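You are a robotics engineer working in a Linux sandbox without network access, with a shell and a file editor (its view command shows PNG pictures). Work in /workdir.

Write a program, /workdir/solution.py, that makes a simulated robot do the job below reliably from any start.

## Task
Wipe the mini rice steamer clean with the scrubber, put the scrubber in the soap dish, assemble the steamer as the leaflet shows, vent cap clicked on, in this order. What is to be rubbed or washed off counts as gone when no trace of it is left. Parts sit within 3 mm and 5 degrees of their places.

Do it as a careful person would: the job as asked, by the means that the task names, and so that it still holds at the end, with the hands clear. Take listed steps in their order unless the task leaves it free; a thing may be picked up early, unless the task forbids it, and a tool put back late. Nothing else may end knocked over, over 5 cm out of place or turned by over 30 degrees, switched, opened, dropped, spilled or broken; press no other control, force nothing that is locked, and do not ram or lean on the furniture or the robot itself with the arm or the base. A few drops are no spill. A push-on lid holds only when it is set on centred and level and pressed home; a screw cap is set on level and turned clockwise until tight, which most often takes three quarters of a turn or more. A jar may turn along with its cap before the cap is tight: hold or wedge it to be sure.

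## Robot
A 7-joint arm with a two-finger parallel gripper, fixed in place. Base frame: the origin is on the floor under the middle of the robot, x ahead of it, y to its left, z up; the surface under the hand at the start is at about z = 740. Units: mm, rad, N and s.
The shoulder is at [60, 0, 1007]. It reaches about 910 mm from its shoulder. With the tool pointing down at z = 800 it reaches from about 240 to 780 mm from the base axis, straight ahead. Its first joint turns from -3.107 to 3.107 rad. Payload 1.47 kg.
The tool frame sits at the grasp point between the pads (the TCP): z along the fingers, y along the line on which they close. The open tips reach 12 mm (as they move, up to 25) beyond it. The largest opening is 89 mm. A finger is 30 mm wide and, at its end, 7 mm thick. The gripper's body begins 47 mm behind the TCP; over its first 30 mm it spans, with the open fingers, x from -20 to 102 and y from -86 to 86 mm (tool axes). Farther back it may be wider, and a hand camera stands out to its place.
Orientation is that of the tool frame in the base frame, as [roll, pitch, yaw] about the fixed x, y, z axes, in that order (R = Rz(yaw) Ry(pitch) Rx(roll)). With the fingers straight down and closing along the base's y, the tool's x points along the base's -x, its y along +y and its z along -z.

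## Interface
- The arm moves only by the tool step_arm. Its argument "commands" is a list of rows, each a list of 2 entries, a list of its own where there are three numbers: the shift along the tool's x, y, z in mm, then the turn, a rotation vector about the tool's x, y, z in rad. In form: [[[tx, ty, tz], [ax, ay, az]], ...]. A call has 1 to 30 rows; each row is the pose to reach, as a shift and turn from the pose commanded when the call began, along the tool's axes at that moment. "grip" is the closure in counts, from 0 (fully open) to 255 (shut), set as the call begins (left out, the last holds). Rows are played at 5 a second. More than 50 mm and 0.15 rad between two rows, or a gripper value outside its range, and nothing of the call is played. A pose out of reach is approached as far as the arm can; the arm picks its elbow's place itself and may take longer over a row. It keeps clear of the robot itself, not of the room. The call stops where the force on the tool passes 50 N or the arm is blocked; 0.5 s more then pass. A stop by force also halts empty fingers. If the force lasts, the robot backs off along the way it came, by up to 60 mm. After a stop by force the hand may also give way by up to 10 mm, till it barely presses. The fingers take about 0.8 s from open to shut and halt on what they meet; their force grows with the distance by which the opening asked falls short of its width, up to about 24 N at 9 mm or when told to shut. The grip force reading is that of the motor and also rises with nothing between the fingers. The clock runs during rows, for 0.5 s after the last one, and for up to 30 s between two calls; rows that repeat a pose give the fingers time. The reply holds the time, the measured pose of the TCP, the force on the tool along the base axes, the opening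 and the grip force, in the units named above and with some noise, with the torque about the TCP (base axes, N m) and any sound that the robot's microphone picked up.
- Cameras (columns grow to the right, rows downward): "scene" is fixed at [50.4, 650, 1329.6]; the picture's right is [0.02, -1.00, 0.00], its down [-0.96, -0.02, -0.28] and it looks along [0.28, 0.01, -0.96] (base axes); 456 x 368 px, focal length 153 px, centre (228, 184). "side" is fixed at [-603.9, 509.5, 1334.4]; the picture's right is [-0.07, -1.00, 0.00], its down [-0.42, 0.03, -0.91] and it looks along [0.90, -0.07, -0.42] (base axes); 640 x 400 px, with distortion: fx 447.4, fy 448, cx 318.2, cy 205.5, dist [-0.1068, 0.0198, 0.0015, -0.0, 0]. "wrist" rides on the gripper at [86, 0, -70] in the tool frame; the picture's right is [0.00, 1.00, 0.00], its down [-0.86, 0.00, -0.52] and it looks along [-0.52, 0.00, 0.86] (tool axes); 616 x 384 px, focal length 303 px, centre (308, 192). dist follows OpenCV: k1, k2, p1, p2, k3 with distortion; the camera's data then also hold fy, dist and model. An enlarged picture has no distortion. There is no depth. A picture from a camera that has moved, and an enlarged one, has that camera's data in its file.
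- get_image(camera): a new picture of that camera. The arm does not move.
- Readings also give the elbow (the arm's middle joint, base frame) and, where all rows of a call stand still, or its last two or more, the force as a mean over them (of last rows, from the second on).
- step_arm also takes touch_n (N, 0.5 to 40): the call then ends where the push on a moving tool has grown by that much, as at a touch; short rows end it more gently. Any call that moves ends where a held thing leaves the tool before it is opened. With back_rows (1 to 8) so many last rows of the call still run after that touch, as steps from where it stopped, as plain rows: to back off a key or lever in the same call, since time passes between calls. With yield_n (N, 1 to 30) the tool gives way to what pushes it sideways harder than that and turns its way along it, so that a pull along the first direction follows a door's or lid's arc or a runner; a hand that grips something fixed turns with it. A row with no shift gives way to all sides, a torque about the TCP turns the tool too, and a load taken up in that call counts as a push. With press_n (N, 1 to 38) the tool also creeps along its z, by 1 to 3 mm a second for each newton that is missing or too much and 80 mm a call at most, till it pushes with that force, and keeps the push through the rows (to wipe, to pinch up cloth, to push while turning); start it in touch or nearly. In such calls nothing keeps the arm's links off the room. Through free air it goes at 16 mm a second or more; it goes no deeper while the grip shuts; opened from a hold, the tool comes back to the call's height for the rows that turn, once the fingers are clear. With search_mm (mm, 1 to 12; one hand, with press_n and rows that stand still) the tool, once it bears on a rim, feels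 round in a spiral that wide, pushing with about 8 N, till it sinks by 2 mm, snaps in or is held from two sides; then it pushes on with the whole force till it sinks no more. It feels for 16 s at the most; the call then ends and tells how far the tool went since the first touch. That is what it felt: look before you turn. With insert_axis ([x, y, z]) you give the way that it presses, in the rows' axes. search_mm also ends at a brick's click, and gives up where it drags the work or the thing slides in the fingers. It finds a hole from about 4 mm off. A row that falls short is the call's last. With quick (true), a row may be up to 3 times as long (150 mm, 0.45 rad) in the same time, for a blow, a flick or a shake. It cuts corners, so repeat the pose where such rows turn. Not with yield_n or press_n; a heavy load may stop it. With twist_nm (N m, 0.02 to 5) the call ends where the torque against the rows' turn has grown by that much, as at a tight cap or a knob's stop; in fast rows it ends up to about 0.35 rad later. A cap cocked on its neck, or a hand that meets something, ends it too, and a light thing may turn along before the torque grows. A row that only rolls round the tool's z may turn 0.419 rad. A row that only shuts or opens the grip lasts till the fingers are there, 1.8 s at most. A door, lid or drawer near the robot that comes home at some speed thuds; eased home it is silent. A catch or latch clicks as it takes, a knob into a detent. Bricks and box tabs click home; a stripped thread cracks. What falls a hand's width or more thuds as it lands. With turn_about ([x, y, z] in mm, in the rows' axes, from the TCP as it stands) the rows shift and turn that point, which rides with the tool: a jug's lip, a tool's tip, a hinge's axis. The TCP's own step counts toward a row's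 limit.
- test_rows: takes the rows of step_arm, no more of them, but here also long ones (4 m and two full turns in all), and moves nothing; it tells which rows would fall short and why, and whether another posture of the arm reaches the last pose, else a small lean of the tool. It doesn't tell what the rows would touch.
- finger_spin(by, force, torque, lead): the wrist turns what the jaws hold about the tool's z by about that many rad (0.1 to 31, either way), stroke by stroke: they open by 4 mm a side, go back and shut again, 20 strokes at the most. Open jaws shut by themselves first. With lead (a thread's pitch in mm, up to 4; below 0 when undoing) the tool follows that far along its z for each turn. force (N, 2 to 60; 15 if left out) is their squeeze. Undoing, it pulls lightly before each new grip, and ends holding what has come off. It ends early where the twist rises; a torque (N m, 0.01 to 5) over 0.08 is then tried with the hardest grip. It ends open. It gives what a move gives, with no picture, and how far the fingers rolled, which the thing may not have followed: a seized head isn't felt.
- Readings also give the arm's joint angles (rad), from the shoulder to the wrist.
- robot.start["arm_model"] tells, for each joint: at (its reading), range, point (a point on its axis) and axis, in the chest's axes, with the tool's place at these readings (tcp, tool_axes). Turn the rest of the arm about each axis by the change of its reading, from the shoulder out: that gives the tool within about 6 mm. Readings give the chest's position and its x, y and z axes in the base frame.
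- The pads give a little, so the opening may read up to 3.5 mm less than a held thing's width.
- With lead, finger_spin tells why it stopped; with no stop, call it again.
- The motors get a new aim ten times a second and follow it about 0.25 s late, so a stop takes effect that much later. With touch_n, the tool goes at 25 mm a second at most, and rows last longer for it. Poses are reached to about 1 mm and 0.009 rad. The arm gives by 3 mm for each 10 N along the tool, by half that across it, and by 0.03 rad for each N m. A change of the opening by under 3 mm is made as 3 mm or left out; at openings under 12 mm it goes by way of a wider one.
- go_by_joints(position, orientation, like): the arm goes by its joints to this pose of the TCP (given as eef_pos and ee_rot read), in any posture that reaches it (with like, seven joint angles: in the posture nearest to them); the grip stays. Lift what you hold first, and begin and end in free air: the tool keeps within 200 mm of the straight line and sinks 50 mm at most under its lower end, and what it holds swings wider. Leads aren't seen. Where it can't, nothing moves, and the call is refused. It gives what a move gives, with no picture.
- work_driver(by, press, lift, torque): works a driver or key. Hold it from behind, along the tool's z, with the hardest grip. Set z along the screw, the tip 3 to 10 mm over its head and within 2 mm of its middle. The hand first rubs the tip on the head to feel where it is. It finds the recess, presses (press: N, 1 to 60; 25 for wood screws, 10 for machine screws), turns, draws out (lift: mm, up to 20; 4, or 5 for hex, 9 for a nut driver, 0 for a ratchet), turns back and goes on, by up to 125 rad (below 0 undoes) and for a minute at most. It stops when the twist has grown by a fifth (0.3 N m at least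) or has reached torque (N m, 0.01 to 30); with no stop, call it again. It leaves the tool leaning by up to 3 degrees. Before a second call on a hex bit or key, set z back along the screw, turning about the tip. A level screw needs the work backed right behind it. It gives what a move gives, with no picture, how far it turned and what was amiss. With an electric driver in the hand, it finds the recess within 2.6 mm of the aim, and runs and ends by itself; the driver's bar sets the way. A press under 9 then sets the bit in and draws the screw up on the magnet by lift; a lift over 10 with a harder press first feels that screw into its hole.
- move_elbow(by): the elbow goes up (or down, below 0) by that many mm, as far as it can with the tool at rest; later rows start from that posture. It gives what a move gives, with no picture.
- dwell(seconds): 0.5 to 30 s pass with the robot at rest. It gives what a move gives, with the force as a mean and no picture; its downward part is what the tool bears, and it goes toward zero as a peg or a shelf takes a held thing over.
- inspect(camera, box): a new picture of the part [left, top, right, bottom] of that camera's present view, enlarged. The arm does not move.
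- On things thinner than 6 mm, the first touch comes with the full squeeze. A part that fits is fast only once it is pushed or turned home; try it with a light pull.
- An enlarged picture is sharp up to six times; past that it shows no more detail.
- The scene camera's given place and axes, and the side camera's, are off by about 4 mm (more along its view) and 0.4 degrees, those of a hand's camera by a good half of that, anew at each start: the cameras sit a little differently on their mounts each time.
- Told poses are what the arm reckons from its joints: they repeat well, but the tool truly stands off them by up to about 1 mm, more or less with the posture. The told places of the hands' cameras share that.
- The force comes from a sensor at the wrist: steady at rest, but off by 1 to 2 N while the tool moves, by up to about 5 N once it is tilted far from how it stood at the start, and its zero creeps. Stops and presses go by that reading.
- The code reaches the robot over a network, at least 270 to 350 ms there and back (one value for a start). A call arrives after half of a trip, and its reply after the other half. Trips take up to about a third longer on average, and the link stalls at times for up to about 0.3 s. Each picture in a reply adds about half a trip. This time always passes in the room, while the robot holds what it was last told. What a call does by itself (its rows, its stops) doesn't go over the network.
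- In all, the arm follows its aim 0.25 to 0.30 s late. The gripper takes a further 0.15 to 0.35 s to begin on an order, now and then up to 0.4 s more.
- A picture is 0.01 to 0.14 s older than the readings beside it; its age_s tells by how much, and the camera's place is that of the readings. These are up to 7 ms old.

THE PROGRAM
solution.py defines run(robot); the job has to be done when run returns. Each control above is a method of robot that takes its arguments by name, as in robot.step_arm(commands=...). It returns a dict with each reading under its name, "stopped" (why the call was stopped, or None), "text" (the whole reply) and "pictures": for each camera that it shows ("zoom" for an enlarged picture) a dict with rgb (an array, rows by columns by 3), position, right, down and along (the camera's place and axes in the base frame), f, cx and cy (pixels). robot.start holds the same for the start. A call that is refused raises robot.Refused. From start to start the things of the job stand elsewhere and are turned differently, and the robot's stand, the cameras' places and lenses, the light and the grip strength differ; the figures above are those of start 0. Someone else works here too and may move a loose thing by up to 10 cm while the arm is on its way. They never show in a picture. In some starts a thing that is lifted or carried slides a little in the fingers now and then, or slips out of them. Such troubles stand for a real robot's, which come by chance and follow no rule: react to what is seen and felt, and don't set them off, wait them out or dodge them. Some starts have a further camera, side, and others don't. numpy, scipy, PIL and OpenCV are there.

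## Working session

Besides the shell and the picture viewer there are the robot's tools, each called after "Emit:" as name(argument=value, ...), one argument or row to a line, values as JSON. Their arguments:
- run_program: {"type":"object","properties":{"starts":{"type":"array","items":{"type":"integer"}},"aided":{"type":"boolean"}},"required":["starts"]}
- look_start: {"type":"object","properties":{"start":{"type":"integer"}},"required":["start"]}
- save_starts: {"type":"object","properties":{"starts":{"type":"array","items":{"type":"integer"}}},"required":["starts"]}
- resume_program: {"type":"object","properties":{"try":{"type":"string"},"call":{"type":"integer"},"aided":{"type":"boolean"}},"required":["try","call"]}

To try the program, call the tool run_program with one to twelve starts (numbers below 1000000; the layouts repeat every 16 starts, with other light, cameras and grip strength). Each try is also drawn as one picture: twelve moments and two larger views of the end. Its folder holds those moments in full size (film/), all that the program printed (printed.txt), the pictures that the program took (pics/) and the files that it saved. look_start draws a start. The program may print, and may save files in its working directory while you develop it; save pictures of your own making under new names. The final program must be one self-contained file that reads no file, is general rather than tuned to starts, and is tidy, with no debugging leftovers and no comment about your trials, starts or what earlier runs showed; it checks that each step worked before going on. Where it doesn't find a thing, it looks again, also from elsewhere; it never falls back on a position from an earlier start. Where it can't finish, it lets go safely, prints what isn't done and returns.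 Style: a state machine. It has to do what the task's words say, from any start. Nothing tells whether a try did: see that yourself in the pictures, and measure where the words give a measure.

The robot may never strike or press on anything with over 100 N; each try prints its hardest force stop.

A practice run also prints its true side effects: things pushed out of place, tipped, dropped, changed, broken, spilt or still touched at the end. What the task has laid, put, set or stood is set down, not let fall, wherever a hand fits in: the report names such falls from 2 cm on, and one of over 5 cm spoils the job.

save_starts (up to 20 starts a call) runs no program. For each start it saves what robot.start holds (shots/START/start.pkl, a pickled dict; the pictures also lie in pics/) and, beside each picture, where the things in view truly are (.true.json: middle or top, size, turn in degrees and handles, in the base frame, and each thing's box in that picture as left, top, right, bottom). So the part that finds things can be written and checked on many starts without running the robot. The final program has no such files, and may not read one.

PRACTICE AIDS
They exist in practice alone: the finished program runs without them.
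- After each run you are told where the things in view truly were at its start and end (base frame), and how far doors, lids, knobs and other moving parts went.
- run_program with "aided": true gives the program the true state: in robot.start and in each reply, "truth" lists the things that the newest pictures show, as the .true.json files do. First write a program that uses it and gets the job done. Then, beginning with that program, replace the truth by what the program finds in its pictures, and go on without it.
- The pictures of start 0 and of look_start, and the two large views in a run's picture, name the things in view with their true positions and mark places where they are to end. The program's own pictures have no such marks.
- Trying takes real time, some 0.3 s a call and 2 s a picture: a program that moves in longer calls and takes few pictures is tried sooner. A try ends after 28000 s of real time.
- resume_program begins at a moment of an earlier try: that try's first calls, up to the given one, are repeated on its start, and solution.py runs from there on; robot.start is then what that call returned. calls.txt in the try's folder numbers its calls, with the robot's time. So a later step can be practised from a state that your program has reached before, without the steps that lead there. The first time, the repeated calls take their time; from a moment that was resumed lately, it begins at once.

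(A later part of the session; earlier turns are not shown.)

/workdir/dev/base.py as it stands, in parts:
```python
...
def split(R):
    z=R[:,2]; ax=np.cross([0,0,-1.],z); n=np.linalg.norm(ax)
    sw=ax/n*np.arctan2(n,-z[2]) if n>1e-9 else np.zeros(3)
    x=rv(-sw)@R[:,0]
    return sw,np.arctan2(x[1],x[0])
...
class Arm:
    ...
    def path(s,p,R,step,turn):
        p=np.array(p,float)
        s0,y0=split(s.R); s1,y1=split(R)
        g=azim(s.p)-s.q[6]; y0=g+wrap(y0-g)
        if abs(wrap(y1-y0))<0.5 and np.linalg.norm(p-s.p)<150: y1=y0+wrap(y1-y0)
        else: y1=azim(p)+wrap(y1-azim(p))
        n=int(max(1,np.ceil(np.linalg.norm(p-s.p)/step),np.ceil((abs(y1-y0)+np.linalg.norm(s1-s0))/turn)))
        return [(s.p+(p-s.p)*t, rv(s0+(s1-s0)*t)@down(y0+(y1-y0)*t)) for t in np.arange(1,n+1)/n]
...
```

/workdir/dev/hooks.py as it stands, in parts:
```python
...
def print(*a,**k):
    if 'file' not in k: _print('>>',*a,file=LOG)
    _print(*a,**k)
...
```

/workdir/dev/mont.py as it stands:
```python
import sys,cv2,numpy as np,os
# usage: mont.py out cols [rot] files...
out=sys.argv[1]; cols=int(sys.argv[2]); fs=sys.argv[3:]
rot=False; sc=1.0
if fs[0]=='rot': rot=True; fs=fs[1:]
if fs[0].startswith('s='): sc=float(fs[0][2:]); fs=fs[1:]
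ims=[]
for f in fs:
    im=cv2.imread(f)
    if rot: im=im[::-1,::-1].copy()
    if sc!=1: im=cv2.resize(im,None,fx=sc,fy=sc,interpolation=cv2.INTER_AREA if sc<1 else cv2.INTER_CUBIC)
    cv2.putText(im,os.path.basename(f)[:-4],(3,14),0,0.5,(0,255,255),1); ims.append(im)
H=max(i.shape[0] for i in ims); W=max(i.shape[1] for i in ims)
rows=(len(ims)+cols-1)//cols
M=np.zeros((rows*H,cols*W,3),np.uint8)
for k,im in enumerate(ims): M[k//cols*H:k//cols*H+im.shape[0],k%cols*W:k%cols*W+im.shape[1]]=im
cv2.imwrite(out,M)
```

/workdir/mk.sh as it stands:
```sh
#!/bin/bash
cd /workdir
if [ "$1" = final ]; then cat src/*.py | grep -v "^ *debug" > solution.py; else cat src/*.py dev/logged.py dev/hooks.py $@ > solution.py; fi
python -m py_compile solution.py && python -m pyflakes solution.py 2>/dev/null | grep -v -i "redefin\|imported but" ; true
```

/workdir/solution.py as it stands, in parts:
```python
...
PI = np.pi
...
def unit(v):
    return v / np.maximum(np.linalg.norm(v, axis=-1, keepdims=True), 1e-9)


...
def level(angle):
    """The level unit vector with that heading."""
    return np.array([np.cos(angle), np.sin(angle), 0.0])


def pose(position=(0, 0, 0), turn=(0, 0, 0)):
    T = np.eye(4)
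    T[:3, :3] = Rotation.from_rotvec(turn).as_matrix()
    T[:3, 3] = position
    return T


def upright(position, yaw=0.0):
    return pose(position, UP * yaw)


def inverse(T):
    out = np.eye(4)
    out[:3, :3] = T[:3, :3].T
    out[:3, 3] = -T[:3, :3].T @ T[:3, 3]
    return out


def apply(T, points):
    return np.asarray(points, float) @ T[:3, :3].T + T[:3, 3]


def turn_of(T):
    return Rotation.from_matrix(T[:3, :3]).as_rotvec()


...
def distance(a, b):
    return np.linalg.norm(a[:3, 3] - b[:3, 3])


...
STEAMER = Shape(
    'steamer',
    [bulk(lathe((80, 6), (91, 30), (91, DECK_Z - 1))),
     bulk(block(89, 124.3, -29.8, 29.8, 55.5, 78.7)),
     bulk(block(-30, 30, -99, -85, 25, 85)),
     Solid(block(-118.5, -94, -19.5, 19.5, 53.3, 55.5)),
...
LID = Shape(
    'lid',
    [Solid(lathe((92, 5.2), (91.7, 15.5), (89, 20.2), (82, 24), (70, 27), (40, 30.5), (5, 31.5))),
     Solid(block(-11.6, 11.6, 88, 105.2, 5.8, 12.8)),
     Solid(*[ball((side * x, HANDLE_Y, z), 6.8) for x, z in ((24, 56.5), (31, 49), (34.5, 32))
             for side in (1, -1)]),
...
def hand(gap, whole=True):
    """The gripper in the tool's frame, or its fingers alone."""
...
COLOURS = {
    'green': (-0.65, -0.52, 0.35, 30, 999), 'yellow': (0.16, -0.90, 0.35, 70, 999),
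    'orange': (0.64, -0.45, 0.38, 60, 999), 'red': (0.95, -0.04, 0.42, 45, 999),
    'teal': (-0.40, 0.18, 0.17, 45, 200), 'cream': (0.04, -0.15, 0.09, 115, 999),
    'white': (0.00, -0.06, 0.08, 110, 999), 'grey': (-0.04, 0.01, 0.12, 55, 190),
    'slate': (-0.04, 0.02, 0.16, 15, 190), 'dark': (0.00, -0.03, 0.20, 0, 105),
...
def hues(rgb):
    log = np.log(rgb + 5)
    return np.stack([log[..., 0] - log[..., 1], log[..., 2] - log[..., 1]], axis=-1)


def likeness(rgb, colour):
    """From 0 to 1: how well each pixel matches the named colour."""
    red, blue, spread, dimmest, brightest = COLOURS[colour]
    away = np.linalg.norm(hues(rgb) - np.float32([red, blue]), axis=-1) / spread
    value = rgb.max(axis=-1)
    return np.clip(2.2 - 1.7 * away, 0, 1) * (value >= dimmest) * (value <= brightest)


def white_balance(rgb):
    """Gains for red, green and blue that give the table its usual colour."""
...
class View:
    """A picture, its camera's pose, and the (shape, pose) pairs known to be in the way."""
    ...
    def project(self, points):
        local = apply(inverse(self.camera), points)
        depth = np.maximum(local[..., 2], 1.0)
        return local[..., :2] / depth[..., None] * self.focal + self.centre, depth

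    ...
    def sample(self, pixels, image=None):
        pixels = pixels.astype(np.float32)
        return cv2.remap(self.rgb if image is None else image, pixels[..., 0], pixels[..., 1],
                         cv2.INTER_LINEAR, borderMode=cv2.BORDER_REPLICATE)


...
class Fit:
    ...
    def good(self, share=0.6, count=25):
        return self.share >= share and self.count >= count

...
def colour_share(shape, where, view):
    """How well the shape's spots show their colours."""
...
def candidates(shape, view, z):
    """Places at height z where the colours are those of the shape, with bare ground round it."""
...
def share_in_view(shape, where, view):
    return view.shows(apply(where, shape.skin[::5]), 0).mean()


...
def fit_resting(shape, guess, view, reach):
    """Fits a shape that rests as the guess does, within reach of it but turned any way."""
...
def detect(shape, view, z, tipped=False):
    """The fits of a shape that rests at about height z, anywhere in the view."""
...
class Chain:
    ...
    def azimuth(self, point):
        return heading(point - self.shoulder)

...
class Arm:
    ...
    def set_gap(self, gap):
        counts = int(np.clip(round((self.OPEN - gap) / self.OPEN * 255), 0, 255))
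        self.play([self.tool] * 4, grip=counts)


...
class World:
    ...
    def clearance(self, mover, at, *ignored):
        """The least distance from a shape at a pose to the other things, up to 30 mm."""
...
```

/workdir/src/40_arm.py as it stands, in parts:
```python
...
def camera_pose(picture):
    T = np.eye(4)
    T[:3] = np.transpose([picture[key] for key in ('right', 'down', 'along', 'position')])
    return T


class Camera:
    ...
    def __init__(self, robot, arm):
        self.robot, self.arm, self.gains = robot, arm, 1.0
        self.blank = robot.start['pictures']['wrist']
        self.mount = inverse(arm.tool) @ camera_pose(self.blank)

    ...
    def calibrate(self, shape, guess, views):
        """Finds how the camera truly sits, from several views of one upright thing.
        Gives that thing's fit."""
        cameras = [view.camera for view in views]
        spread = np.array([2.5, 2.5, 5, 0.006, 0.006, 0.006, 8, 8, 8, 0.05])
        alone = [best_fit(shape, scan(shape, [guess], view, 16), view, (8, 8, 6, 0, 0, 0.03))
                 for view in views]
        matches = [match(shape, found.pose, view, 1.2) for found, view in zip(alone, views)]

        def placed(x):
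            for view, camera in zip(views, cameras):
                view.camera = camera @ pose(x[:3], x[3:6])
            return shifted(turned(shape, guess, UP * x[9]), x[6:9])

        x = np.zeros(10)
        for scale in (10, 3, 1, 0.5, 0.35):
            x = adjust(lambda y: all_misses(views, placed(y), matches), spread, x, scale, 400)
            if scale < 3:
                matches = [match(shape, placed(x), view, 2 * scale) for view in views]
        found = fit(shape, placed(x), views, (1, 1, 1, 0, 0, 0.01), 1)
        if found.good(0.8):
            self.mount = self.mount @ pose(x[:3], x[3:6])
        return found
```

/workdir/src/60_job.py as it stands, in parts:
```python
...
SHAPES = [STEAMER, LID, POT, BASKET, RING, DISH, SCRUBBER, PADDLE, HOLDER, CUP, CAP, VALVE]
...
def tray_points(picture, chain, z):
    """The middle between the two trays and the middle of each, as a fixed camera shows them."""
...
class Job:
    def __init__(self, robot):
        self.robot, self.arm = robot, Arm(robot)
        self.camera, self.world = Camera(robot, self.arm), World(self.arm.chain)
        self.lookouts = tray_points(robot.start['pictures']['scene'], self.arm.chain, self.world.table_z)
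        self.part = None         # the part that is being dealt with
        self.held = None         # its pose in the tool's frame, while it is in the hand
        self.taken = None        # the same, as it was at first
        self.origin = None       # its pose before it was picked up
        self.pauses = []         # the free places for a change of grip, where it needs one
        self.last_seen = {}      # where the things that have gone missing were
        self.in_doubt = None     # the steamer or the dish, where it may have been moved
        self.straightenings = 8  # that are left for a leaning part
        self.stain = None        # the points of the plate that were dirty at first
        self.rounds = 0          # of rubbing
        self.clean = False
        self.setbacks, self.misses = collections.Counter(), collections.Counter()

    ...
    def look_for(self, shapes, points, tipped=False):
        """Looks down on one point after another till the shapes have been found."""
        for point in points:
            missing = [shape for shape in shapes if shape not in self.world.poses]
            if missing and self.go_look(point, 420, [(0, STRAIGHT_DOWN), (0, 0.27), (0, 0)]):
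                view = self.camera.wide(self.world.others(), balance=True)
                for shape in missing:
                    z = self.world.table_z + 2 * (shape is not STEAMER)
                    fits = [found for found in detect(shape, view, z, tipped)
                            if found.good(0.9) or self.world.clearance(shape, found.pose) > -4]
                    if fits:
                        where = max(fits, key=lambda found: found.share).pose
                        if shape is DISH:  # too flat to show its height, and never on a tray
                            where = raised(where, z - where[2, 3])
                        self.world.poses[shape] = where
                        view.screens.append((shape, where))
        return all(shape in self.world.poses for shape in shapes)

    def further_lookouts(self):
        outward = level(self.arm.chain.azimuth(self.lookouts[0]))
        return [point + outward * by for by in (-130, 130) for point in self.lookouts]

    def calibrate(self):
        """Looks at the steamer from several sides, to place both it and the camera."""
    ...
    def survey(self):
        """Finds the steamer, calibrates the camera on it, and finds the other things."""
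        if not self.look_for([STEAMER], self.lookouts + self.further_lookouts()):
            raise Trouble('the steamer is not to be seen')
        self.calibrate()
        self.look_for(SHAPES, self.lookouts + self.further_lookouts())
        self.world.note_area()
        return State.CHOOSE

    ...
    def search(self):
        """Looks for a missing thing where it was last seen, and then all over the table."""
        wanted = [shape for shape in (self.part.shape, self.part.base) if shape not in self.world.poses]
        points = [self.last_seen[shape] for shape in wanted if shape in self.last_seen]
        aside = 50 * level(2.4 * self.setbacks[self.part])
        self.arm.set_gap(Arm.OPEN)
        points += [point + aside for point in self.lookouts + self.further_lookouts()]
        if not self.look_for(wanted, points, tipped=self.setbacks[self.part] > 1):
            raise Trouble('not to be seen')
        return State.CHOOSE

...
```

```bash
cd /workdir; python - <<'E'
import re
p='src/60_job.py'; s=open(p).read()
old='''                    z = self.world.table_z + 2 * (shape is not STEAMER)
                    fits = [found for found in detect(shape, view, z, tipped)
                            if found.good(0.9) or self.world.clearance(shape, found.pose) > -4]
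'''
new='''                    z = self.world.table_z + 2 * (shape is not STEAMER)
                    errors = (0,) if self.camera.calibrated else (0, 8, -8, 16, -16)  # of its height
                    fits = [found for error in errors for found in detect(shape, view, z + error, tipped)
                            if found.good(0.9) or self.world.clearance(shape, found.pose) > -4]
'''
assert old in s; s=s.replace(old,new); open(p,'w').write(s)
p='src/40_arm.py'; s=open(p).read()
s=s.replace("self.robot, self.arm, self.gains = robot, arm, 1.0\n","self.robot, self.arm, self.gains, self.calibrated = robot, arm, 1.0, False\n")
s=s.replace("            self.mount = self.mount @ pose(x[:3], x[3:6])\n","            self.mount, self.calibrated = self.mount @ pose(x[:3], x[3:6]), True\n")
open(p,'w').write(s)
E
./mk.sh final
cat > dev/caltest.py <<'E'
import sys,json,glob
sys.path.insert(0,'/workdir')
from solution import *
def load(f):
    j=json.load(open(f[:-3]+'json')); j['rgb']=cv2.imread(f)[...,::-1].copy(); return j
def trial(ps,E):
    g=white_balance(ps[0]['rgb']); E=pose(E[:3],E[3:])
    vs=[View(j,camera_pose(j)@E,g,[]) for j in ps]
    for v,j in zip(vs,ps):
        tool=camera_pose(j)@inverse(MOUNT); v.screens=[(hand(89,whole=False),tool)]
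    fits=[f for e in (0,8,-8,16,-16) for f in detect(STEAMER,vs[0],740+e)]
    if not fits: return None,None,'nodetect'
    b=max(fits,key=lambda f:f.share)
    guess=fit_resting(STEAMER,b.pose,vs[-1],8).pose
    C=object.__new__(Camera); C.mount=E.copy()
    F=C.calibrate(STEAMER,guess,vs[1:]); return F,C.mount,'%.2f'%b.share
ax=np.array([[0,1,0],[-.857,0,-.515],[-.515,0,.857]]).T; MOUNT=np.eye(4); MOUNT[:3,:3]=ax; MOUNT[:3,3]=[86,0,-70]
rng=np.random.default_rng(int(sys.argv[1])); K=float(sys.argv[2])
for r in sys.argv[3:]:
    fs=sorted(glob.glob(r+'/pics/*_wrist.png'))[1:7]; ps=[load(f) for f in fs]
    ps=ps[:5]
    F0,M0,t=trial(ps,np.zeros(6))
    if F0 is None: print(r,t); continue
    print(r[-14:],t,'%.2f'%F0.share,F0.pose[:3,3].round(1),M0[:3,3].round(1),np.degrees(turn_of(M0)).round(2),flush=True)
    for k in range(4):
        d=unit(rng.normal(size=6)*[1,1,1.5,1,1,1])*K*np.array([2.2,2.2,2.8,.004,.004,.004])
        Et=M0@pose(d[:3],d[3:]); E=np.r_[Et[:3,3],turn_of(Et)]
        F,M,t=trial(ps,E)
        if F is None: print('    ',d[:3].round(1),np.degrees(d[3:]).round(1),t,'FAIL'); continue
        D=inverse(M0)@M
        print('    ',d[:3].round(1),np.degrees(d[3:]).round(1),t,'%.2f'%F.share,(F.pose-F0.pose)[:3,3].round(1),D[:3,3].round(1),np.degrees(turn_of(D)).round(2),'' if F.good(.8) else 'FAIL',flush=True)
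E
ls -d runs/045*; (OMP_NUM_THREADS=1 timeout 550 python dev/caltest.py 1 5.5 runs/045_start{112,116,119,122,6120} > /tmp/c1.txt 2>&1 &  OMP_NUM_THREADS=1 timeout 550 python dev/caltest.py 2 5.5 runs/045_start{20114,300115,7157,80118,91323} > /tmp/c2.txt 2>&1; wait); cat /tmp/c1.txt /tmp/c2.txt
```

```text
runs/045_start112
runs/045_start116
runs/045_start119
runs/045_start122
runs/045_start20114
runs/045_start300115
runs/045_start440121
runs/045_start5121
runs/045_start6120
runs/045_start7157
runs/045_start80118
runs/045_start91323
s/045_start112 0.93 0.93 [394.2 484.4 741.3] [ 1.  -0.3 -1.3] [-0.08 -0.02 -0.29]
     [2.2 5.1 3.9] [-0.8  0.6  0.3] 0.93 0.93 [-0. -0.  0.] [-0.1 -0.1  0. ] [-0.03  0.02 -0.01] 
     [-5.7  6.1  7.4] [0.3 0.  0.6] 0.93 0.93 [ 0. -0.  0.] [-0.1  0.2 -0. ] [0.04 0.02 0.08] 
     [-7.2 -1.6 -9. ] [ 0.6  0.  -0.3] 0.93 0.93 [ 0. -0.  0.] [-0.4  0.2 -0. ] [ 0.04  0.1  -0.27] 
     [-5.1 -1.7  0.1] [-0.2  0.9  0.7] 0.93 0.93 [-0. -0.  0.] [-0.3 -0.1 -0. ] [-0.02  0.08  0.05] 
s/045_start116 0.90 0.92 [418.  448.3 741.5] [ 0.2 -0.2  4. ] [ 0.08 -0.08 -0.09]
     [-9.8 -6.8 -1.2] [-0.2  0.1  0.1] 0.90 0.92 [ 0. -0. -0.] [-0.9 -0.3 -0. ] [-0.08  0.21 -0.12] 
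     [ 7.7 -4.  -2.6] [0.8 0.2 0.3] 0.90 0.92 [ 0.  0. -0.] [0.5 0.3 0. ] [ 0.08 -0.13  0.13] 
     [-2.8 -8.9  1.7] [ 0.1 -0.7 -0.4] 0.90 0.92 [ 0.  -0.  -0.1] [ 0.4 -0.3  0.1] [-0.07 -0.08 -0.1 ] 
     [ -0.8 -10.5  -2.1] [ 0.1  0.  -0.6] 0.90 0.93 [-0. -0. -0.] [-0.5 -0.3 -0. ] [-0.07  0.13 -0.34] 
s/045_start119 0.96 0.94 [512.5  18.  741.6] [ 1.   2.4 -1.1] [0.04 0.16 0.22]
     [4.3 6.4 4.4] [-0.6  0.5 -0.4] 0.94 0.94 [-0. -0.  0.] [-0.2  0.1 -0. ] [ 0.01  0.04 -0.08] 
     [ 4.6 -5.5  9. ] [-0.  -0.7 -0.2] 0.94 0.94 [ 0.   0.  -0.1] [ 1.  -0.1  0.1] [-0.03 -0.23  0.2 ] 
     [  0.3   1.7 -11.7] [-0.7  0.1 -0.3] 0.95 0.94 [-0.  0.  0.] [-0.1 -0.1 -0. ] [-0.02  0.02 -0.05] 
     [  1.    3.2 -13.1] [ 0.1  0.5 -0.1] 0.94 0.94 [-0.  0.  0.] [-0.2  0.3 -0.1] [0.06 0.04 0.01] 
s/045_start122 0.95 0.92 [338.7 450.8 741.1] [-0.3  2.1  1.8] [ 0.08  0.07 -0.26]
     [-4.6  4.3  2.8] [ 0.5 -0.2 -0.9] 0.95 0.93 [ 0. -0.  0.] [-0.7  0.3 -0. ] [ 0.08  0.18 -0.37] 
     [-0.6 -2.3  7.5] [ 0.1 -0.9 -0.6] 0.95 0.92 [ 0. -0. -0.] [-0.1 -0.1  0.1] [-0.01  0.03 -0.19] 
     [ 6.7  5.1 -9.2] [-0.   0.3  0.4] 0.95 0.93 [-0.  0.  0.] [ 0.   0.2 -0.1] [ 0.05 -0.    0.04] 
     [ 4.   1.2 -0.8] [-0.1  0.5 -1.1] 0.95 0.93 [ 0. -0. -0.] [-0.8  0.1  0. ] [ 0.02  0.19 -0.45] 
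/045_start6120 0.93 0.94 [349.7 438.6 742.4] [-0.  -0.1  5.5] [ 0.11  0.2  -0.06]
     [ -0.7   0.2 -13.6] [ 0.2 -0.3  0.4] 0.73 0.94 [-0.  0.  0.] [ 0.2  0.  -0. ] [ 0.01 -0.04  0.14] 
     [-0.6  3.1 10.6] [ 0.2 -0.4 -0.7] 0.94 0.95 [ 0. -0.  0.] [-0.2  0.1  0. ] [ 0.03  0.05 -0.23] 
     [ 9.5 -0.6 -7.2] [ 0.1 -0.1  0.5] 0.94 0.94 [ 0.  0. -0.] [ 0.6 -0.   0. ] [ 0.   -0.16  0.24] 
     [ 0.2  0.1 -9.7] [ 0.3 -0.8  0.5] 0.94 0.94 [ 0.  0. -0.] [0.6 0.1 0. ] [ 0.01 -0.14  0.23] 
045_start20114 0.91 0.93 [521.8  13.7 741.6] [-2.2  1.5  3. ] [ 0.06  0.   -0.12]
     [ 0.7 -1.9 -2.9] [-0.9  0.7  0.4] 0.87 0.93 [-0.  0.  0.] [-0.2 -0.2  0. ] [-0.05  0.05  0.05] 
     [-2.6  6.3  4.3] [-0.5  0.8 -0.3] 0.88 0.93 [-0. -0.  0.] [-0.8  0.1 -0. ] [ 0.03  0.19 -0.23] 
     [-2.9 -7.   7.7] [-0.1  0.5 -0.6] 0.90 0.93 [-0. -0. -0.] [-0.7 -0.   0. ] [-0.    0.16 -0.28] 
     [ 0.9 -6.5 11.8] [0.1 0.3 0.3] 0.90 0.93 [ 0. -0. -0.] [-0.1 -0.1  0. ] [-0.02  0.02  0.04] 
45_start300115 0.95 0.96 [419.2 439.6 741.1] [1.  0.4 3.9] [ 0.16  0.37 -0.43]
     [-2.8  2.2 10.9] [-0.5 -0.5 -0.4] 0.95 0.96 [ 0. -0. -0.] [-0.2 -0.1  0.1] [-0.01  0.05 -0.23] 
     [ 5.1  0.8 12.5] [0.5 0.1 0.2] 0.94 0.96 [ 0. -0. -0.] [-0.1  0.1  0. ] [ 0.03  0.02 -0.06] 
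     [-0.8  3.9 -9.8] [-0.2  0.1  0.8] 0.94 0.96 [-0.  0.  0.] [-0.   0.1 -0. ] [0.02 0.   0.08] 
     [-4.1 -5.7 -5.7] [ 0.5 -0.1  0.7] 0.95 0.96 [ 0.  0. -0.] [-0.1  0.1 -0. ] [0.02 0.01 0.05] 
/045_start7157 0.95 0.94 [449.1 -82.9 741.6] [-1.9 -0.1 -0.9] [ 0.17  0.04 -0.41]
     [-6.9  4.2  7.3] [-0.5  0.1  0.5] 0.95 0.94 [-0. -0. -0.] [-0.3 -0.   0. ] [-0.    0.07 -0.03] 
     [ 0.3  3.2 14.4] [ 0.1 -0.1 -0.3] 0.95 0.94 [-0. -0. -0.] [-0.2  0.2 -0. ] [ 0.04  0.06 -0.22] 
     [ 5.4 -1.6 -2.8] [-0.1  0.6 -0.9] 0.96 0.95 [-0. -0.  0.] [-0.5  0.1 -0. ] [ 0.01  0.13 -0.45] 
     [-5.  -7.9  7.5] [ 0.   0.5 -0. ] 0.96 0.94 [-0. -0. -0.] [-0.6 -0.1  0.1] [-0.02  0.13 -0.2 ] 
045_start80118 0.94 0.92 [473.8 -31.9 741.3] [-1.7  0.1  2.1] [ 0.02  0.06 -0.05]
     [-3.6  2.3 -0.7] [-0.6 -0.4  0.9] 0.95 0.92 [ 0.  0. -0.] [ 0.2 -0.1  0. ] [-0.02 -0.04  0.26] 
     [ 3.2  3.8 -4.8] [-0.7  0.8 -0.1] 0.92 0.92 [-0. -0. -0.] [-0.2 -0.1  0. ] [-0.02  0.05 -0.09] 
     [-4.4 -0.8 -9.9] [ 0.1  0.7 -0.5] 0.91 0.92 [-0. -0.  0.] [-0.4  0.  -0. ] [ 0.01  0.1  -0.22] 
     [ 9.5 -4.5  2. ] [-0.6 -0.2  0. ] 0.94 0.92 [ 0.  0. -0.] [ 0.3 -0.3  0. ] [-0.07 -0.06  0.03] 
045_start91323 0.93 0.94 [336.9 451.9 741.7] [1.6 0.8 1.4] [ 0.19  0.08 -0.57]
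     [-2.4 -3.8 -7.1] [-0.5 -0.9 -0.1] 0.96 0.94 [0. 0. 0.] [ 0.1 -0.1 -0. ] [-0.02 -0.02 -0.13] 
     [1.7 3.8 5.2] [ 1.1  0.1 -0.2] 0.94 0.94 [ 0. -0.  0.] [-0.3  0.3 -0. ] [ 0.07  0.07 -0.23] 
     [ 6.6 -3.7  6.6] [-0.4  0.1 -0.7] 0.93 0.94 [ 0. -0. -0.] [-0.2 -0.1  0. ] [-0.01  0.06 -0.33] 
     [ 4.3 -0.8 -8.9] [0.8 0.4 0. ] 0.93 0.94 [ 0. -0.  0.] [-0.2  0.2 -0. ] [ 0.05  0.05 -0.17] 
```

```bash
cd /workdir; python - <<'E'
p='src/60_job.py'; s=open(p).read()
def rep(a,b):
    global s
    assert s.count(a)==1,a; s=s.replace(a,b)
rep("        self.lookouts = tray_points(","        self.trays = tray_points(")
rep('''    def further_lookouts(self):
        outward = level(self.arm.chain.azimuth(self.lookouts[0]))
        return [point + outward * by for by in (-130, 130) for point in self.lookouts]
''','''    def lookouts(self, attempt):
        """Points all over the table. Those of each further attempt lie a little aside."""
        outward = level(self.arm.chain.azimuth(self.trays[0]))
        aside = 50 * level(2.4 * attempt) * bool(attempt)
        return [point + outward * by + aside for by in (0, -130, 130) for point in self.trays]
''')
rep('''        if not self.look_for([STEAMER], self.lookouts + self.further_lookouts()):
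''','''        points = self.lookouts(self.setbacks[self.part])
        if not self.look_for([STEAMER], points):
''')
rep("        self.look_for(SHAPES, self.lookouts + self.further_lookouts())\n","        self.look_for(SHAPES, points)\n")
rep('''        aside = 50 * level(2.4 * self.setbacks[self.part])
        self.arm.set_gap(Arm.OPEN)
        points += [point + aside for point in self.lookouts + self.further_lookouts()]
''','''        points += self.lookouts(self.setbacks[self.part] + 1)
        self.arm.set_gap(Arm.OPEN)
''')
open(p,'w').write(s)
E
./mk.sh final; grep -n "lookouts\|trays" solution.py; awk 'length>110' solution.py
cat > dev/light.py <<'E'
import sys,json,glob
sys.path.insert(0,'/workdir')
from solution import *
seen={}
for r in sorted(glob.glob('runs/0[1-4]*_start*')):
    s=int(r.split('start')[-1]); fs=sorted(glob.glob(r+'/pics/*_wrist.png'))
    if len(fs)<3 or s in seen: continue
    j=json.load(open(fs[1][:-3]+'json'))
    if j['along'][2]>-.93 or j['position'][2]<1120: continue
    rgb=cv2.imread(fs[1])[...,::-1].astype(np.float32); g=white_balance(rgb)
    b=cv2.GaussianBlur(rgb,(0,0),.8)*g; w=likeness(b,'wood')>.8; c=likeness(b,'cream')>.8
    gray=rgb.mean(2); noise=np.median(np.abs(gray-cv2.medianBlur(gray,3))[likeness(b,'blue')>.8]+1e-3)
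    noise=np.std((gray-cv2.GaussianBlur(gray,(0,0),1))[cv2.erode((likeness(b,'blue')>.8).astype(np.uint8),np.ones((9,9)))>0])
    gr=np.hypot(cv2.Sobel(gray,5,1,0),cv2.Sobel(gray,5,0,1))/8
    seen[s]=(g[0],g[2],np.median(b[w].max(1)),np.median(b[c].max(1)),noise,np.percentile(gr,99.7)/np.median(b[c].max(1)),j['f'],r)
A=np.array([v[:7] for v in seen.values()]); print(len(A))
for n,c in zip('gr gb wood cream noise sharp f'.split(),A.T):
    o=np.argsort(c); k=list(seen); print(n,np.percentile(c,[0,5,25,50,75,95,100]).round(2),[k[i] for i in o[:3]],[k[i] for i in o[-3:]])
E
OMP_NUM_THREADS=1 python dev/light.py
```

```text
1251:    """The middle between the two trays and the middle of each, as a fixed camera shows them."""
1297:        self.trays = tray_points(robot.start['pictures']['scene'], self.arm.chain, self.world.table_z)
1385:    def lookouts(self, attempt):
1387:        outward = level(self.arm.chain.azimuth(self.trays[0]))
1389:        return [point + outward * by + aside for by in (0, -130, 130) for point in self.trays]
1503:        points = self.lookouts(self.setbacks[self.part])
1527:        points += self.lookouts(self.setbacks[self.part] + 1)
122
gr [0.87 0.93 0.97 0.99 1.01 1.04 1.1 ] [23, 110, 83] [6, 50002, 31338]
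gb [0.91 0.95 0.97 1.   1.03 1.05 1.12] [50002, 45, 31338] [14, 110, 23]
wood [ 99.58 115.45 127.39 135.36 144.46 161.02 173.64] [123459, 104, 111] [48, 19, 9]
cream [154.25 168.32 182.38 190.89 200.04 209.03 229.18] [123459, 111, 18] [55, 9, 19]
noise [0.46 0.53 0.69 0.9  1.24 1.69 1.8 ] [110, 116, 73] [8, 19, 777]
sharp [0.22 0.23 0.28 0.32 0.35 0.38 0.43] [87, 88, 116] [48, 90, 42]
f [302.8 302.8 302.8 302.8 302.8 302.8 302.8] [6, 1, 0] [7157, 80118, 91323]
```

```bash
cd /workdir; cat > dev/lighttest.py <<'E'
import sys,json,glob
sys.path.insert(0,'/workdir')
from solution import *
ax=np.array([[0,1,0],[-.857,0,-.515],[-.515,0,.857]]).T; MOUNT=np.eye(4); MOUNT[:3,:3]=ax; MOUNT[:3,3]=[86,0,-70]
def load(f):
    j=json.load(open(f[:-3]+'json')); j['rgb']=cv2.imread(f)[...,::-1].copy(); return j
def view(j,E,g,scr=()):
    return View(j,camera_pose(j)@E,g,[(hand(89,whole=False),camera_pose(j)@inverse(MOUNT)),*scr])
def survey(ps,change):
    ps=[dict(j,rgb=change(j['rgb'].astype(np.float32)).clip(0,255).astype(np.uint8)) for j in ps]
    g=white_balance(ps[0]['rgb']); vs=[view(j,np.eye(4),g) for j in ps[:5]]
    fits=[f for e in (0,8,-8) for f in detect(STEAMER,vs[0],740+e)]
    if not fits: return 'NO STEAMER',{}
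    guess=fit_resting(STEAMER,max(fits,key=lambda f:f.share).pose,vs[-1],8).pose
    C=object.__new__(Camera); C.mount=np.eye(4); F=C.calibrate(STEAMER,guess,vs[1:])
    if not F.good(.8): return 'NO CAL %.2f'%F.share,{}
    P={STEAMER:F.pose}; sh={}
    for j in ps[5:]:
        if j['along'][2]>-.93 or j['position'][2]<1120: break
        v=view(j,C.mount,white_balance(j['rgb']),P.items())
        for s in SHAPES:
            if s not in P:
                fs=detect(s,v,F.pose[2,3]+2)
                if fs: b=max(fs,key=lambda f:f.share); P[s]=b.pose; sh[s]=(b.share,colour_share(s,b.pose,v)); v.screens.append((s,b.pose))
    return 'cal %.2f missing %s low %s'%(F.share,[s.name for s in SHAPES if s not in P],['%s %.2f c%.2f'%(s.name,*x) for s,x in sh.items() if x[0]<.8 or x[1]<.72]),P
rng=np.random.default_rng(0)
CH={'dark':lambda a:a*.85,'bright':lambda a:a*1.12,'blur':lambda a:cv2.GaussianBlur(a,(0,0),.7),'noise':lambda a:a+rng.normal(size=a.shape)*3,'warm':lambda a:a*[1.06,1,.94],'cool':lambda a:a*[.94,1,1.06]}
for arg in sys.argv[1:]:
    s,names=arg.split(':'); r=sorted(x for x in glob.glob('runs/0[1-4]*_start'+s) if len(glob.glob(x+'/pics/*_wrist.png'))>9 and not x.startswith(('runs/042','runs/043')))[-1]
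    ps=[load(f) for f in sorted(glob.glob(r+'/pics/*_wrist.png'))[1:15]]
    t,P0=survey(ps,lambda a:a); print(r,t,flush=True)
    for n in names.split(','):
        t,P=survey(ps,CH[n]); print('   ',n,t,['%s off %.0f'%(s.name,distance(P[s],P0[s])) for s in P if s in P0 and np.linalg.norm(apply(P[s],s.middle)-apply(P0[s],s.middle))>5],flush=True)
E
(OMP_NUM_THREADS=1 timeout 570 python dev/lighttest.py 123459:dark,blur,noise 111:dark 104:dark 87:blur 88:blur 23:warm 110:warm > /tmp/c1.txt 2>&1 &  OMP_NUM_THREADS=1 timeout 570 python dev/lighttest.py 19:bright,noise 9:bright 55:bright 48:bright 116:blur 31338:cool 50002:cool 777:noise > /tmp/c2.txt 2>&1; wait); cat /tmp/c1.txt /tmp/c2.txt
```

```text
runs/041_start123459 cal 0.93 missing [] low ['sealing ring 1.00 c0.72', 'drip cup 0.77 c1.00', 'valve 0.72 c1.00']
    dark cal 0.92 missing [] low ['drip cup 0.76 c1.00', 'valve 0.75 c1.00'] []
    blur cal 0.92 missing [] low ['drip cup 0.75 c1.00', 'valve 0.72 c1.00'] []
    noise cal 0.93 missing [] low ['sealing ring 1.00 c0.66', 'drip cup 0.76 c1.00', 'valve 0.73 c1.00'] []
runs/044_start111 cal 0.94 missing [] low ['paddle holder 0.76 c1.00']
    dark cal 0.93 missing [] low ['drip cup 0.79 c1.00', 'paddle holder 0.77 c0.83'] ['drip cup off 5']
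runs/044_start104 cal 0.92 missing ['paddle holder'] low ['valve 0.72 c1.00', 'drip cup 0.73 c1.00']
    dark cal 0.92 missing ['paddle holder'] low ['valve 0.72 c1.00', 'drip cup 0.71 c1.00'] []
runs/039_start87 cal 0.92 missing [] low ['lid 0.78 c0.96']
    blur cal 0.91 missing [] low ['lid 0.72 c1.00'] []
runs/039_start88 cal 0.92 missing [] low ['valve 0.74 c1.00', 'drip cup 0.72 c1.00']
    blur cal 0.91 missing ['paddle holder', 'drip cup'] low ['valve 0.72 c1.00'] []
runs/021_start23 cal 0.93 missing [] low []
    warm NO STEAMER []
runs/044_start110 cal 0.94 missing ['paddle holder'] low ['drip cup 0.74 c1.00', 'valve 0.72 c1.00']
    warm NO STEAMER []
runs/020_start19 cal 0.95 missing [] low ['drip cup 0.80 c1.00', 'valve 0.74 c0.99', 'paddle holder 0.77 c0.83']
    bright cal 0.95 missing ['lid'] low ['valve 0.74 c0.95', 'paddle holder 0.77 c1.00'] []
    noise cal 0.95 missing [] low ['valve 0.73 c0.95', 'paddle holder 0.78 c1.00'] ['paddle holder off 7']
runs/018_start9 cal 0.95 missing [] low ['lid 0.78 c0.95', 'valve 0.77 c1.00']
    bright cal 0.94 missing ['lid'] low ['valve 0.80 c1.00'] []
runs/031_start55 cal 0.95 missing [] low ['lid 0.78 c0.96']
    bright cal 0.95 missing [] low [] []
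runs/025_start48 cal 0.95 missing ['paddle holder'] low ['drip cup 0.78 c1.00']
    bright cal 0.95 missing ['paddle holder'] low ['lid 0.71 c0.97', 'drip cup 0.79 c1.00'] []
runs/045_start116 cal 0.92 missing ['paddle holder'] low ['valve 0.76 c1.00', 'drip cup 0.75 c1.00']
    blur cal 0.91 missing ['paddle holder'] low ['valve 0.72 c1.00', 'drip cup 0.72 c1.00'] []
runs/041_start31338 cal 0.92 missing [] low ['drip cup 0.73 c1.00', 'valve 0.73 c1.00', 'paddle holder 0.76 c1.00']
    cool cal 0.92 missing [] low ['drip cup 0.73 c1.00', 'valve 0.73 c1.00'] []
runs/041_start50002 cal 0.92 missing [] low ['drip cup 0.76 c1.00']
    cool cal 0.92 missing [] low ['drip cup 0.74 c0.99'] []
runs/041_start777 cal 0.95 missing [] low ['drip cup 0.73 c1.00', 'paddle holder 0.79 c1.00']
    noise cal 0.95 missing [] low ['drip cup 0.72 c0.97'] []
```

```bash
cd /workdir; cat > dev/q2.py <<'E'
import sys,json,glob
sys.path.insert(0,'/workdir')
from solution import *
def load(f):
    j=json.load(open(f[:-3]+'json')); j['rgb']=cv2.imread(f)[...,::-1].copy(); return j
for r in 'runs/020_start19','runs/018_start9','runs/025_start48':
  for k in 1,1.12,1.2:
    for f in sorted(glob.glob(r+'/pics/*_wrist.png'))[6:9]:
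        j=load(f); j['rgb']=(j['rgb']*float(k)).clip(0,255).astype(np.uint8)
        if j['along'][2]>-.93: continue
        v=View(j,camera_pose(j),white_balance(j['rgb']))
        o=[]
        for c in candidates(LID,v,743):
            F=fit_resting(LID,c,v,10); o.append('%s %.2f c%.2f v%.2f'%(F.pose[:3,3].round(0),F.share,colour_share(LID,F.pose,v),share_in_view(LID,F.pose,v)))
        print(r,k,f[-13:-10],o)
E
OMP_NUM_THREADS=1 python dev/q2.py
cat > dev/wb.py <<'E'
import sys,json,glob
sys.path.insert(0,'/workdir')
from solution import *
def wb2(rgb):
    rgb = cv2.blur(rgb.astype(np.float32), (5, 5))[::4,::4]
    seen, wood = hues(rgb)[rgb.max(axis=-1) > 50], np.array(COLOURS['wood'][:2])
    def share(colour,cast,within): return (np.linalg.norm(seen-COLOURS[colour][:2]-cast,axis=1)<within).mean()
    casts=np.stack(np.meshgrid(*[np.arange(-.3,.31,.05)]*2),-1).reshape(-1,2)
    found=wood+max(casts,key=lambda c:(share('wood',c,.07)+.01)*(share('blue',c,.22)+.01)*np.exp(-(c@c)/.08))
    for within in (0.12, 0.08):
        near = np.linalg.norm(seen - found, axis=1) < within
        if near.mean() > 0.05:
            found = np.median(seen[near], axis=0)
    red, blue = np.exp(wood - found)
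    return np.float32([red, 1, blue])
rng=np.random.default_rng(0); done=set(); R=[]
for r in sorted(glob.glob('runs/0[2-4]*_start*')):
    s=int(r.split('start')[-1]); fs=sorted(glob.glob(r+'/pics/*_wrist.png'))
    if len(fs)<12 or s in done or r.startswith(('runs/042','runs/043')): continue
    done.add(s); g0=None
    for f in fs[1:14]:
        j=json.load(open(f[:-3]+'json'))
        if j['along'][2]>-.93 or j['position'][2]<1120: continue
        rgb=cv2.imread(f)[...,::-1].astype(np.float32)
        a=white_balance(rgb)
        if g0 is None: g0=a
        row=[np.abs(np.log(a/g0)).max(),np.abs(np.log(wb2(rgb)/g0)).max()]
        for mag in .18,.26:
            t=rng.uniform(0,2*PI); c=np.exp([mag*np.cos(t),0,mag*np.sin(t)]); p=(rgb*g0*c).clip(0,255)
            row+=[np.abs(np.log(W(p)*c)).max() for W in (white_balance,wb2)]
        R.append(row)
R=np.array(R); print(len(R)); print((R>.05).mean(0).round(3),(R>.1).mean(0).round(3),R.max(0).round(2))
E
OMP_NUM_THREADS=1 timeout 500 python dev/wb.py
```

```text
runs/020_start19 1 029 ['[228. 698. 745.] 0.79 c0.93 v0.88', '[392. 448. 741.] 0.34 c0.34 v1.00']
runs/020_start19 1 033 ['[-136.  558.  739.] 0.13 c0.65 v1.00', '[229. 700. 746.] 0.97 c0.57 v1.00']
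runs/020_start19 1 038 ['[563.  62. 740.] 0.35 c0.35 v1.00', '[883. -95. 737.] 0.04 c0.67 v0.85']
runs/020_start19 1.12 029 ['[232. 667. 735.] 0.27 c0.44 v1.00']
runs/020_start19 1.12 033 ['[-135.  556.  737.] 0.14 c0.82 v1.00']
runs/020_start19 1.12 038 ['[890. -99. 738.] 0.08 c0.66 v0.78']
runs/020_start19 1.2 029 []
runs/020_start19 1.2 033 ['[-157.  578.  735.] 0.16 c0.61 v0.91']
runs/020_start19 1.2 038 ['[581.  71. 737.] 0.38 c0.39 v1.00', '[ 882. -109.  737.] 0.06 c0.74 v0.80']
runs/018_start9 1 029 ['[202. 706. 740.] 0.54 c1.00 v0.89', '[431. 495. 741.] 0.21 c0.44 v1.00']
runs/018_start9 1 033 ['[207. 695. 746.] 0.97 c0.83 v1.00', '[-194.  587.  738.] 0.12 c0.94 v0.83', '[582. 680. 739.] 0.36 c0.83 v0.55']
runs/018_start9 1 038 ['[885. -97. 739.] 0.06 c0.70 v0.75', '[706. 525. 740.] 0.29 c0.72 v0.82']
runs/018_start9 1.12 029 ['[202. 706. 739.] 0.55 c1.00 v0.89', '[377. 455. 741.] 0.33 c0.37 v1.00']
runs/018_start9 1.12 033 ['[-197.  581.  740.] 0.13 c1.00 v0.76', '[207. 695. 747.] 0.93 c0.37 v1.00', '[578. 684. 739.] 0.28 c0.65 v0.58']
runs/018_start9 1.12 038 ['[890. -84. 737.] 0.09 c0.68 v0.78', '[688. 522. 733.] 0.28 c0.51 v0.91']
runs/018_start9 1.2 029 ['[202. 706. 739.] 0.56 c0.94 v0.89']
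runs/018_start9 1.2 033 ['[-199.  582.  739.] 0.13 c1.00 v0.76']
runs/018_start9 1.2 038 ['[896. -85. 738.] 0.07 c0.69 v0.75', '[688. 522. 732.] 0.28 c0.54 v0.94']
runs/025_start48 1 031 ['[210. 765. 741.] 0.68 c0.97 v0.92', '[362. 504. 744.] 0.32 c0.37 v1.00']
runs/025_start48 1 036 ['[210. 764. 739.] 0.98 c1.00 v1.00', '[544. 744. 736.] 0.32 c0.79 v0.84']
runs/025_start48 1 043 ['[892. -15. 738.] 0.05 c0.68 v0.80']
runs/025_start48 1.12 031 ['[210. 765. 741.] 0.68 c0.97 v0.92']
runs/025_start48 1.12 036 ['[210. 764. 739.] 0.98 c0.89 v1.00', '[546. 733. 735.] 0.33 c0.83 v0.84', '[-180.  604.  738.] 0.21 c0.74 v0.86']
runs/025_start48 1.12 043 ['[890. -22. 738.] 0.06 c0.67 v0.77']
runs/025_start48 1.2 031 ['[210. 764. 741.] 0.68 c0.92 v0.93']
runs/025_start48 1.2 036 ['[210. 764. 740.] 0.98 c0.82 v1.00', '[544. 733. 735.] 0.30 c0.88 v0.82', '[-174.  611.  736.] 0.19 c0.71 v0.86']
runs/025_start48 1.2 043 ['[887. -22. 738.] 0.05 c0.72 v0.80', '[591. 581. 735.] 0.26 c0.41 v0.93']
642
[0.039 0.    0.103 0.    0.864 0.006] [0.039 0.    0.101 0.    0.864 0.006] [0.25 0.02 0.26 0.03 0.27 0.25]
```

```bash
cd /workdir; cat > dev/q3.py <<'E'
import sys,json,glob
sys.path.insert(0,'/workdir')
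from solution import *
def load(f):
    j=json.load(open(f[:-3]+'json')); j['rgb']=cv2.imread(f)[...,::-1].copy(); return j
for f,p in ('runs/020_start19/pics/033_wrist.png',(229,700,746)),('runs/018_start9/pics/033_wrist.png',(207,695,746)):
    j=load(f); g=white_balance(j['rgb']); v=View(j,camera_pose(j),g); print(g)
    rgb=v.sample(v.project(apply(upright(p,0),LID.spots['cream']))[0][None])
    o=np.argsort(rgb[0,:,1])
    for c,h,l in zip(rgb[0][o],hues(rgb)[0][o],likeness(rgb,'cream')[0][o]): print(c.round(0),h.round(3),l.round(2))
E
python dev/q3.py; rm -f v/a.png; python dev/mont.py v/a.png 2 runs/020_start19/pics/033_wrist.png runs/018_start9/pics/033_wrist.png
```

```text
[0.97460306 1.         1.0180713 ]
[247. 236. 195.] [ 0.046 -0.185] 1.0
[247. 237. 200.] [ 0.04  -0.168] 1.0
[248. 238. 198.] [ 0.04  -0.179] 1.0
[244. 241. 203.] [ 0.013 -0.167] 1.0
[248. 248. 211.] [ 0.001 -0.158] 1.0
[247. 250. 213.] [-0.012 -0.156] 1.0
[246. 251. 210.] [-0.019 -0.173] 1.0
[245. 252. 256.] [-0.027  0.018] 0.0
[246. 252. 231.] [-0.022 -0.085] 0.5
[248. 253. 258.] [-0.022  0.017] 0.0
[247. 253. 234.] [-0.026 -0.078] 0.35
[246. 253. 225.] [-0.028 -0.117] 0.77
[248. 254. 256.] [-0.023  0.008] 0.0
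[248. 254. 221.] [-0.023 -0.134] 0.98
[248. 254. 224.] [-0.025 -0.121] 0.86
[248. 254. 233.] [-0.024 -0.086] 0.49
[247. 254. 232.] [-0.026 -0.088] 0.48
[247. 254. 232.] [-0.028 -0.088] 0.46
[247. 254. 248.] [-0.029 -0.026] 0.0
[247. 255. 227.] [-0.028 -0.111] 0.72
[248. 255. 259.] [-0.026  0.018] 0.0
[248. 255. 234.] [-0.025 -0.084] 0.45
[248. 255. 237.] [-0.025 -0.073] 0.29
[248. 255. 230.] [-0.026 -0.102] 0.66
[1.0163891 1.        0.9506939]
[255. 241. 198.] [ 0.056 -0.191] 1.0
[257. 242. 198.] [ 0.059 -0.199] 1.0
[259. 248. 204.] [ 0.042 -0.192] 1.0
[257. 252. 240.] [ 0.018 -0.047] 0.22
[258. 253. 211.] [ 0.02  -0.179] 1.0
[259. 253. 216.] [ 0.019 -0.155] 1.0
[258. 254. 224.] [ 0.018 -0.123] 1.0
[257. 254. 241.] [ 0.013 -0.052] 0.28
[258. 254. 242.] [ 0.016 -0.048] 0.22
[258. 254. 222.] [ 0.015 -0.133] 1.0
[259. 254. 211.] [ 0.018 -0.183] 1.0
[258. 254. 227.] [ 0.016 -0.111] 1.0
[258. 254. 224.] [ 0.016 -0.123] 1.0
[258. 254. 226.] [ 0.013 -0.115] 1.0
[258. 254. 219.] [ 0.015 -0.147] 1.0
[259. 254. 230.] [ 0.016 -0.1  ] 1.0
[259. 254. 236.] [ 0.016 -0.074] 0.69
[259. 255. 224.] [ 0.016 -0.126] 1.0
[259. 255. 242.] [ 0.015 -0.05 ] 0.25
[259. 255. 236.] [ 0.015 -0.074] 0.69
[259. 255. 212.] [ 0.016 -0.177] 1.0
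[259. 255. 217.] [ 0.016 -0.158] 1.0
[259. 255. 227.] [ 0.016 -0.114] 1.0
[259. 255. 242.] [ 0.015 -0.05 ] 0.25
```

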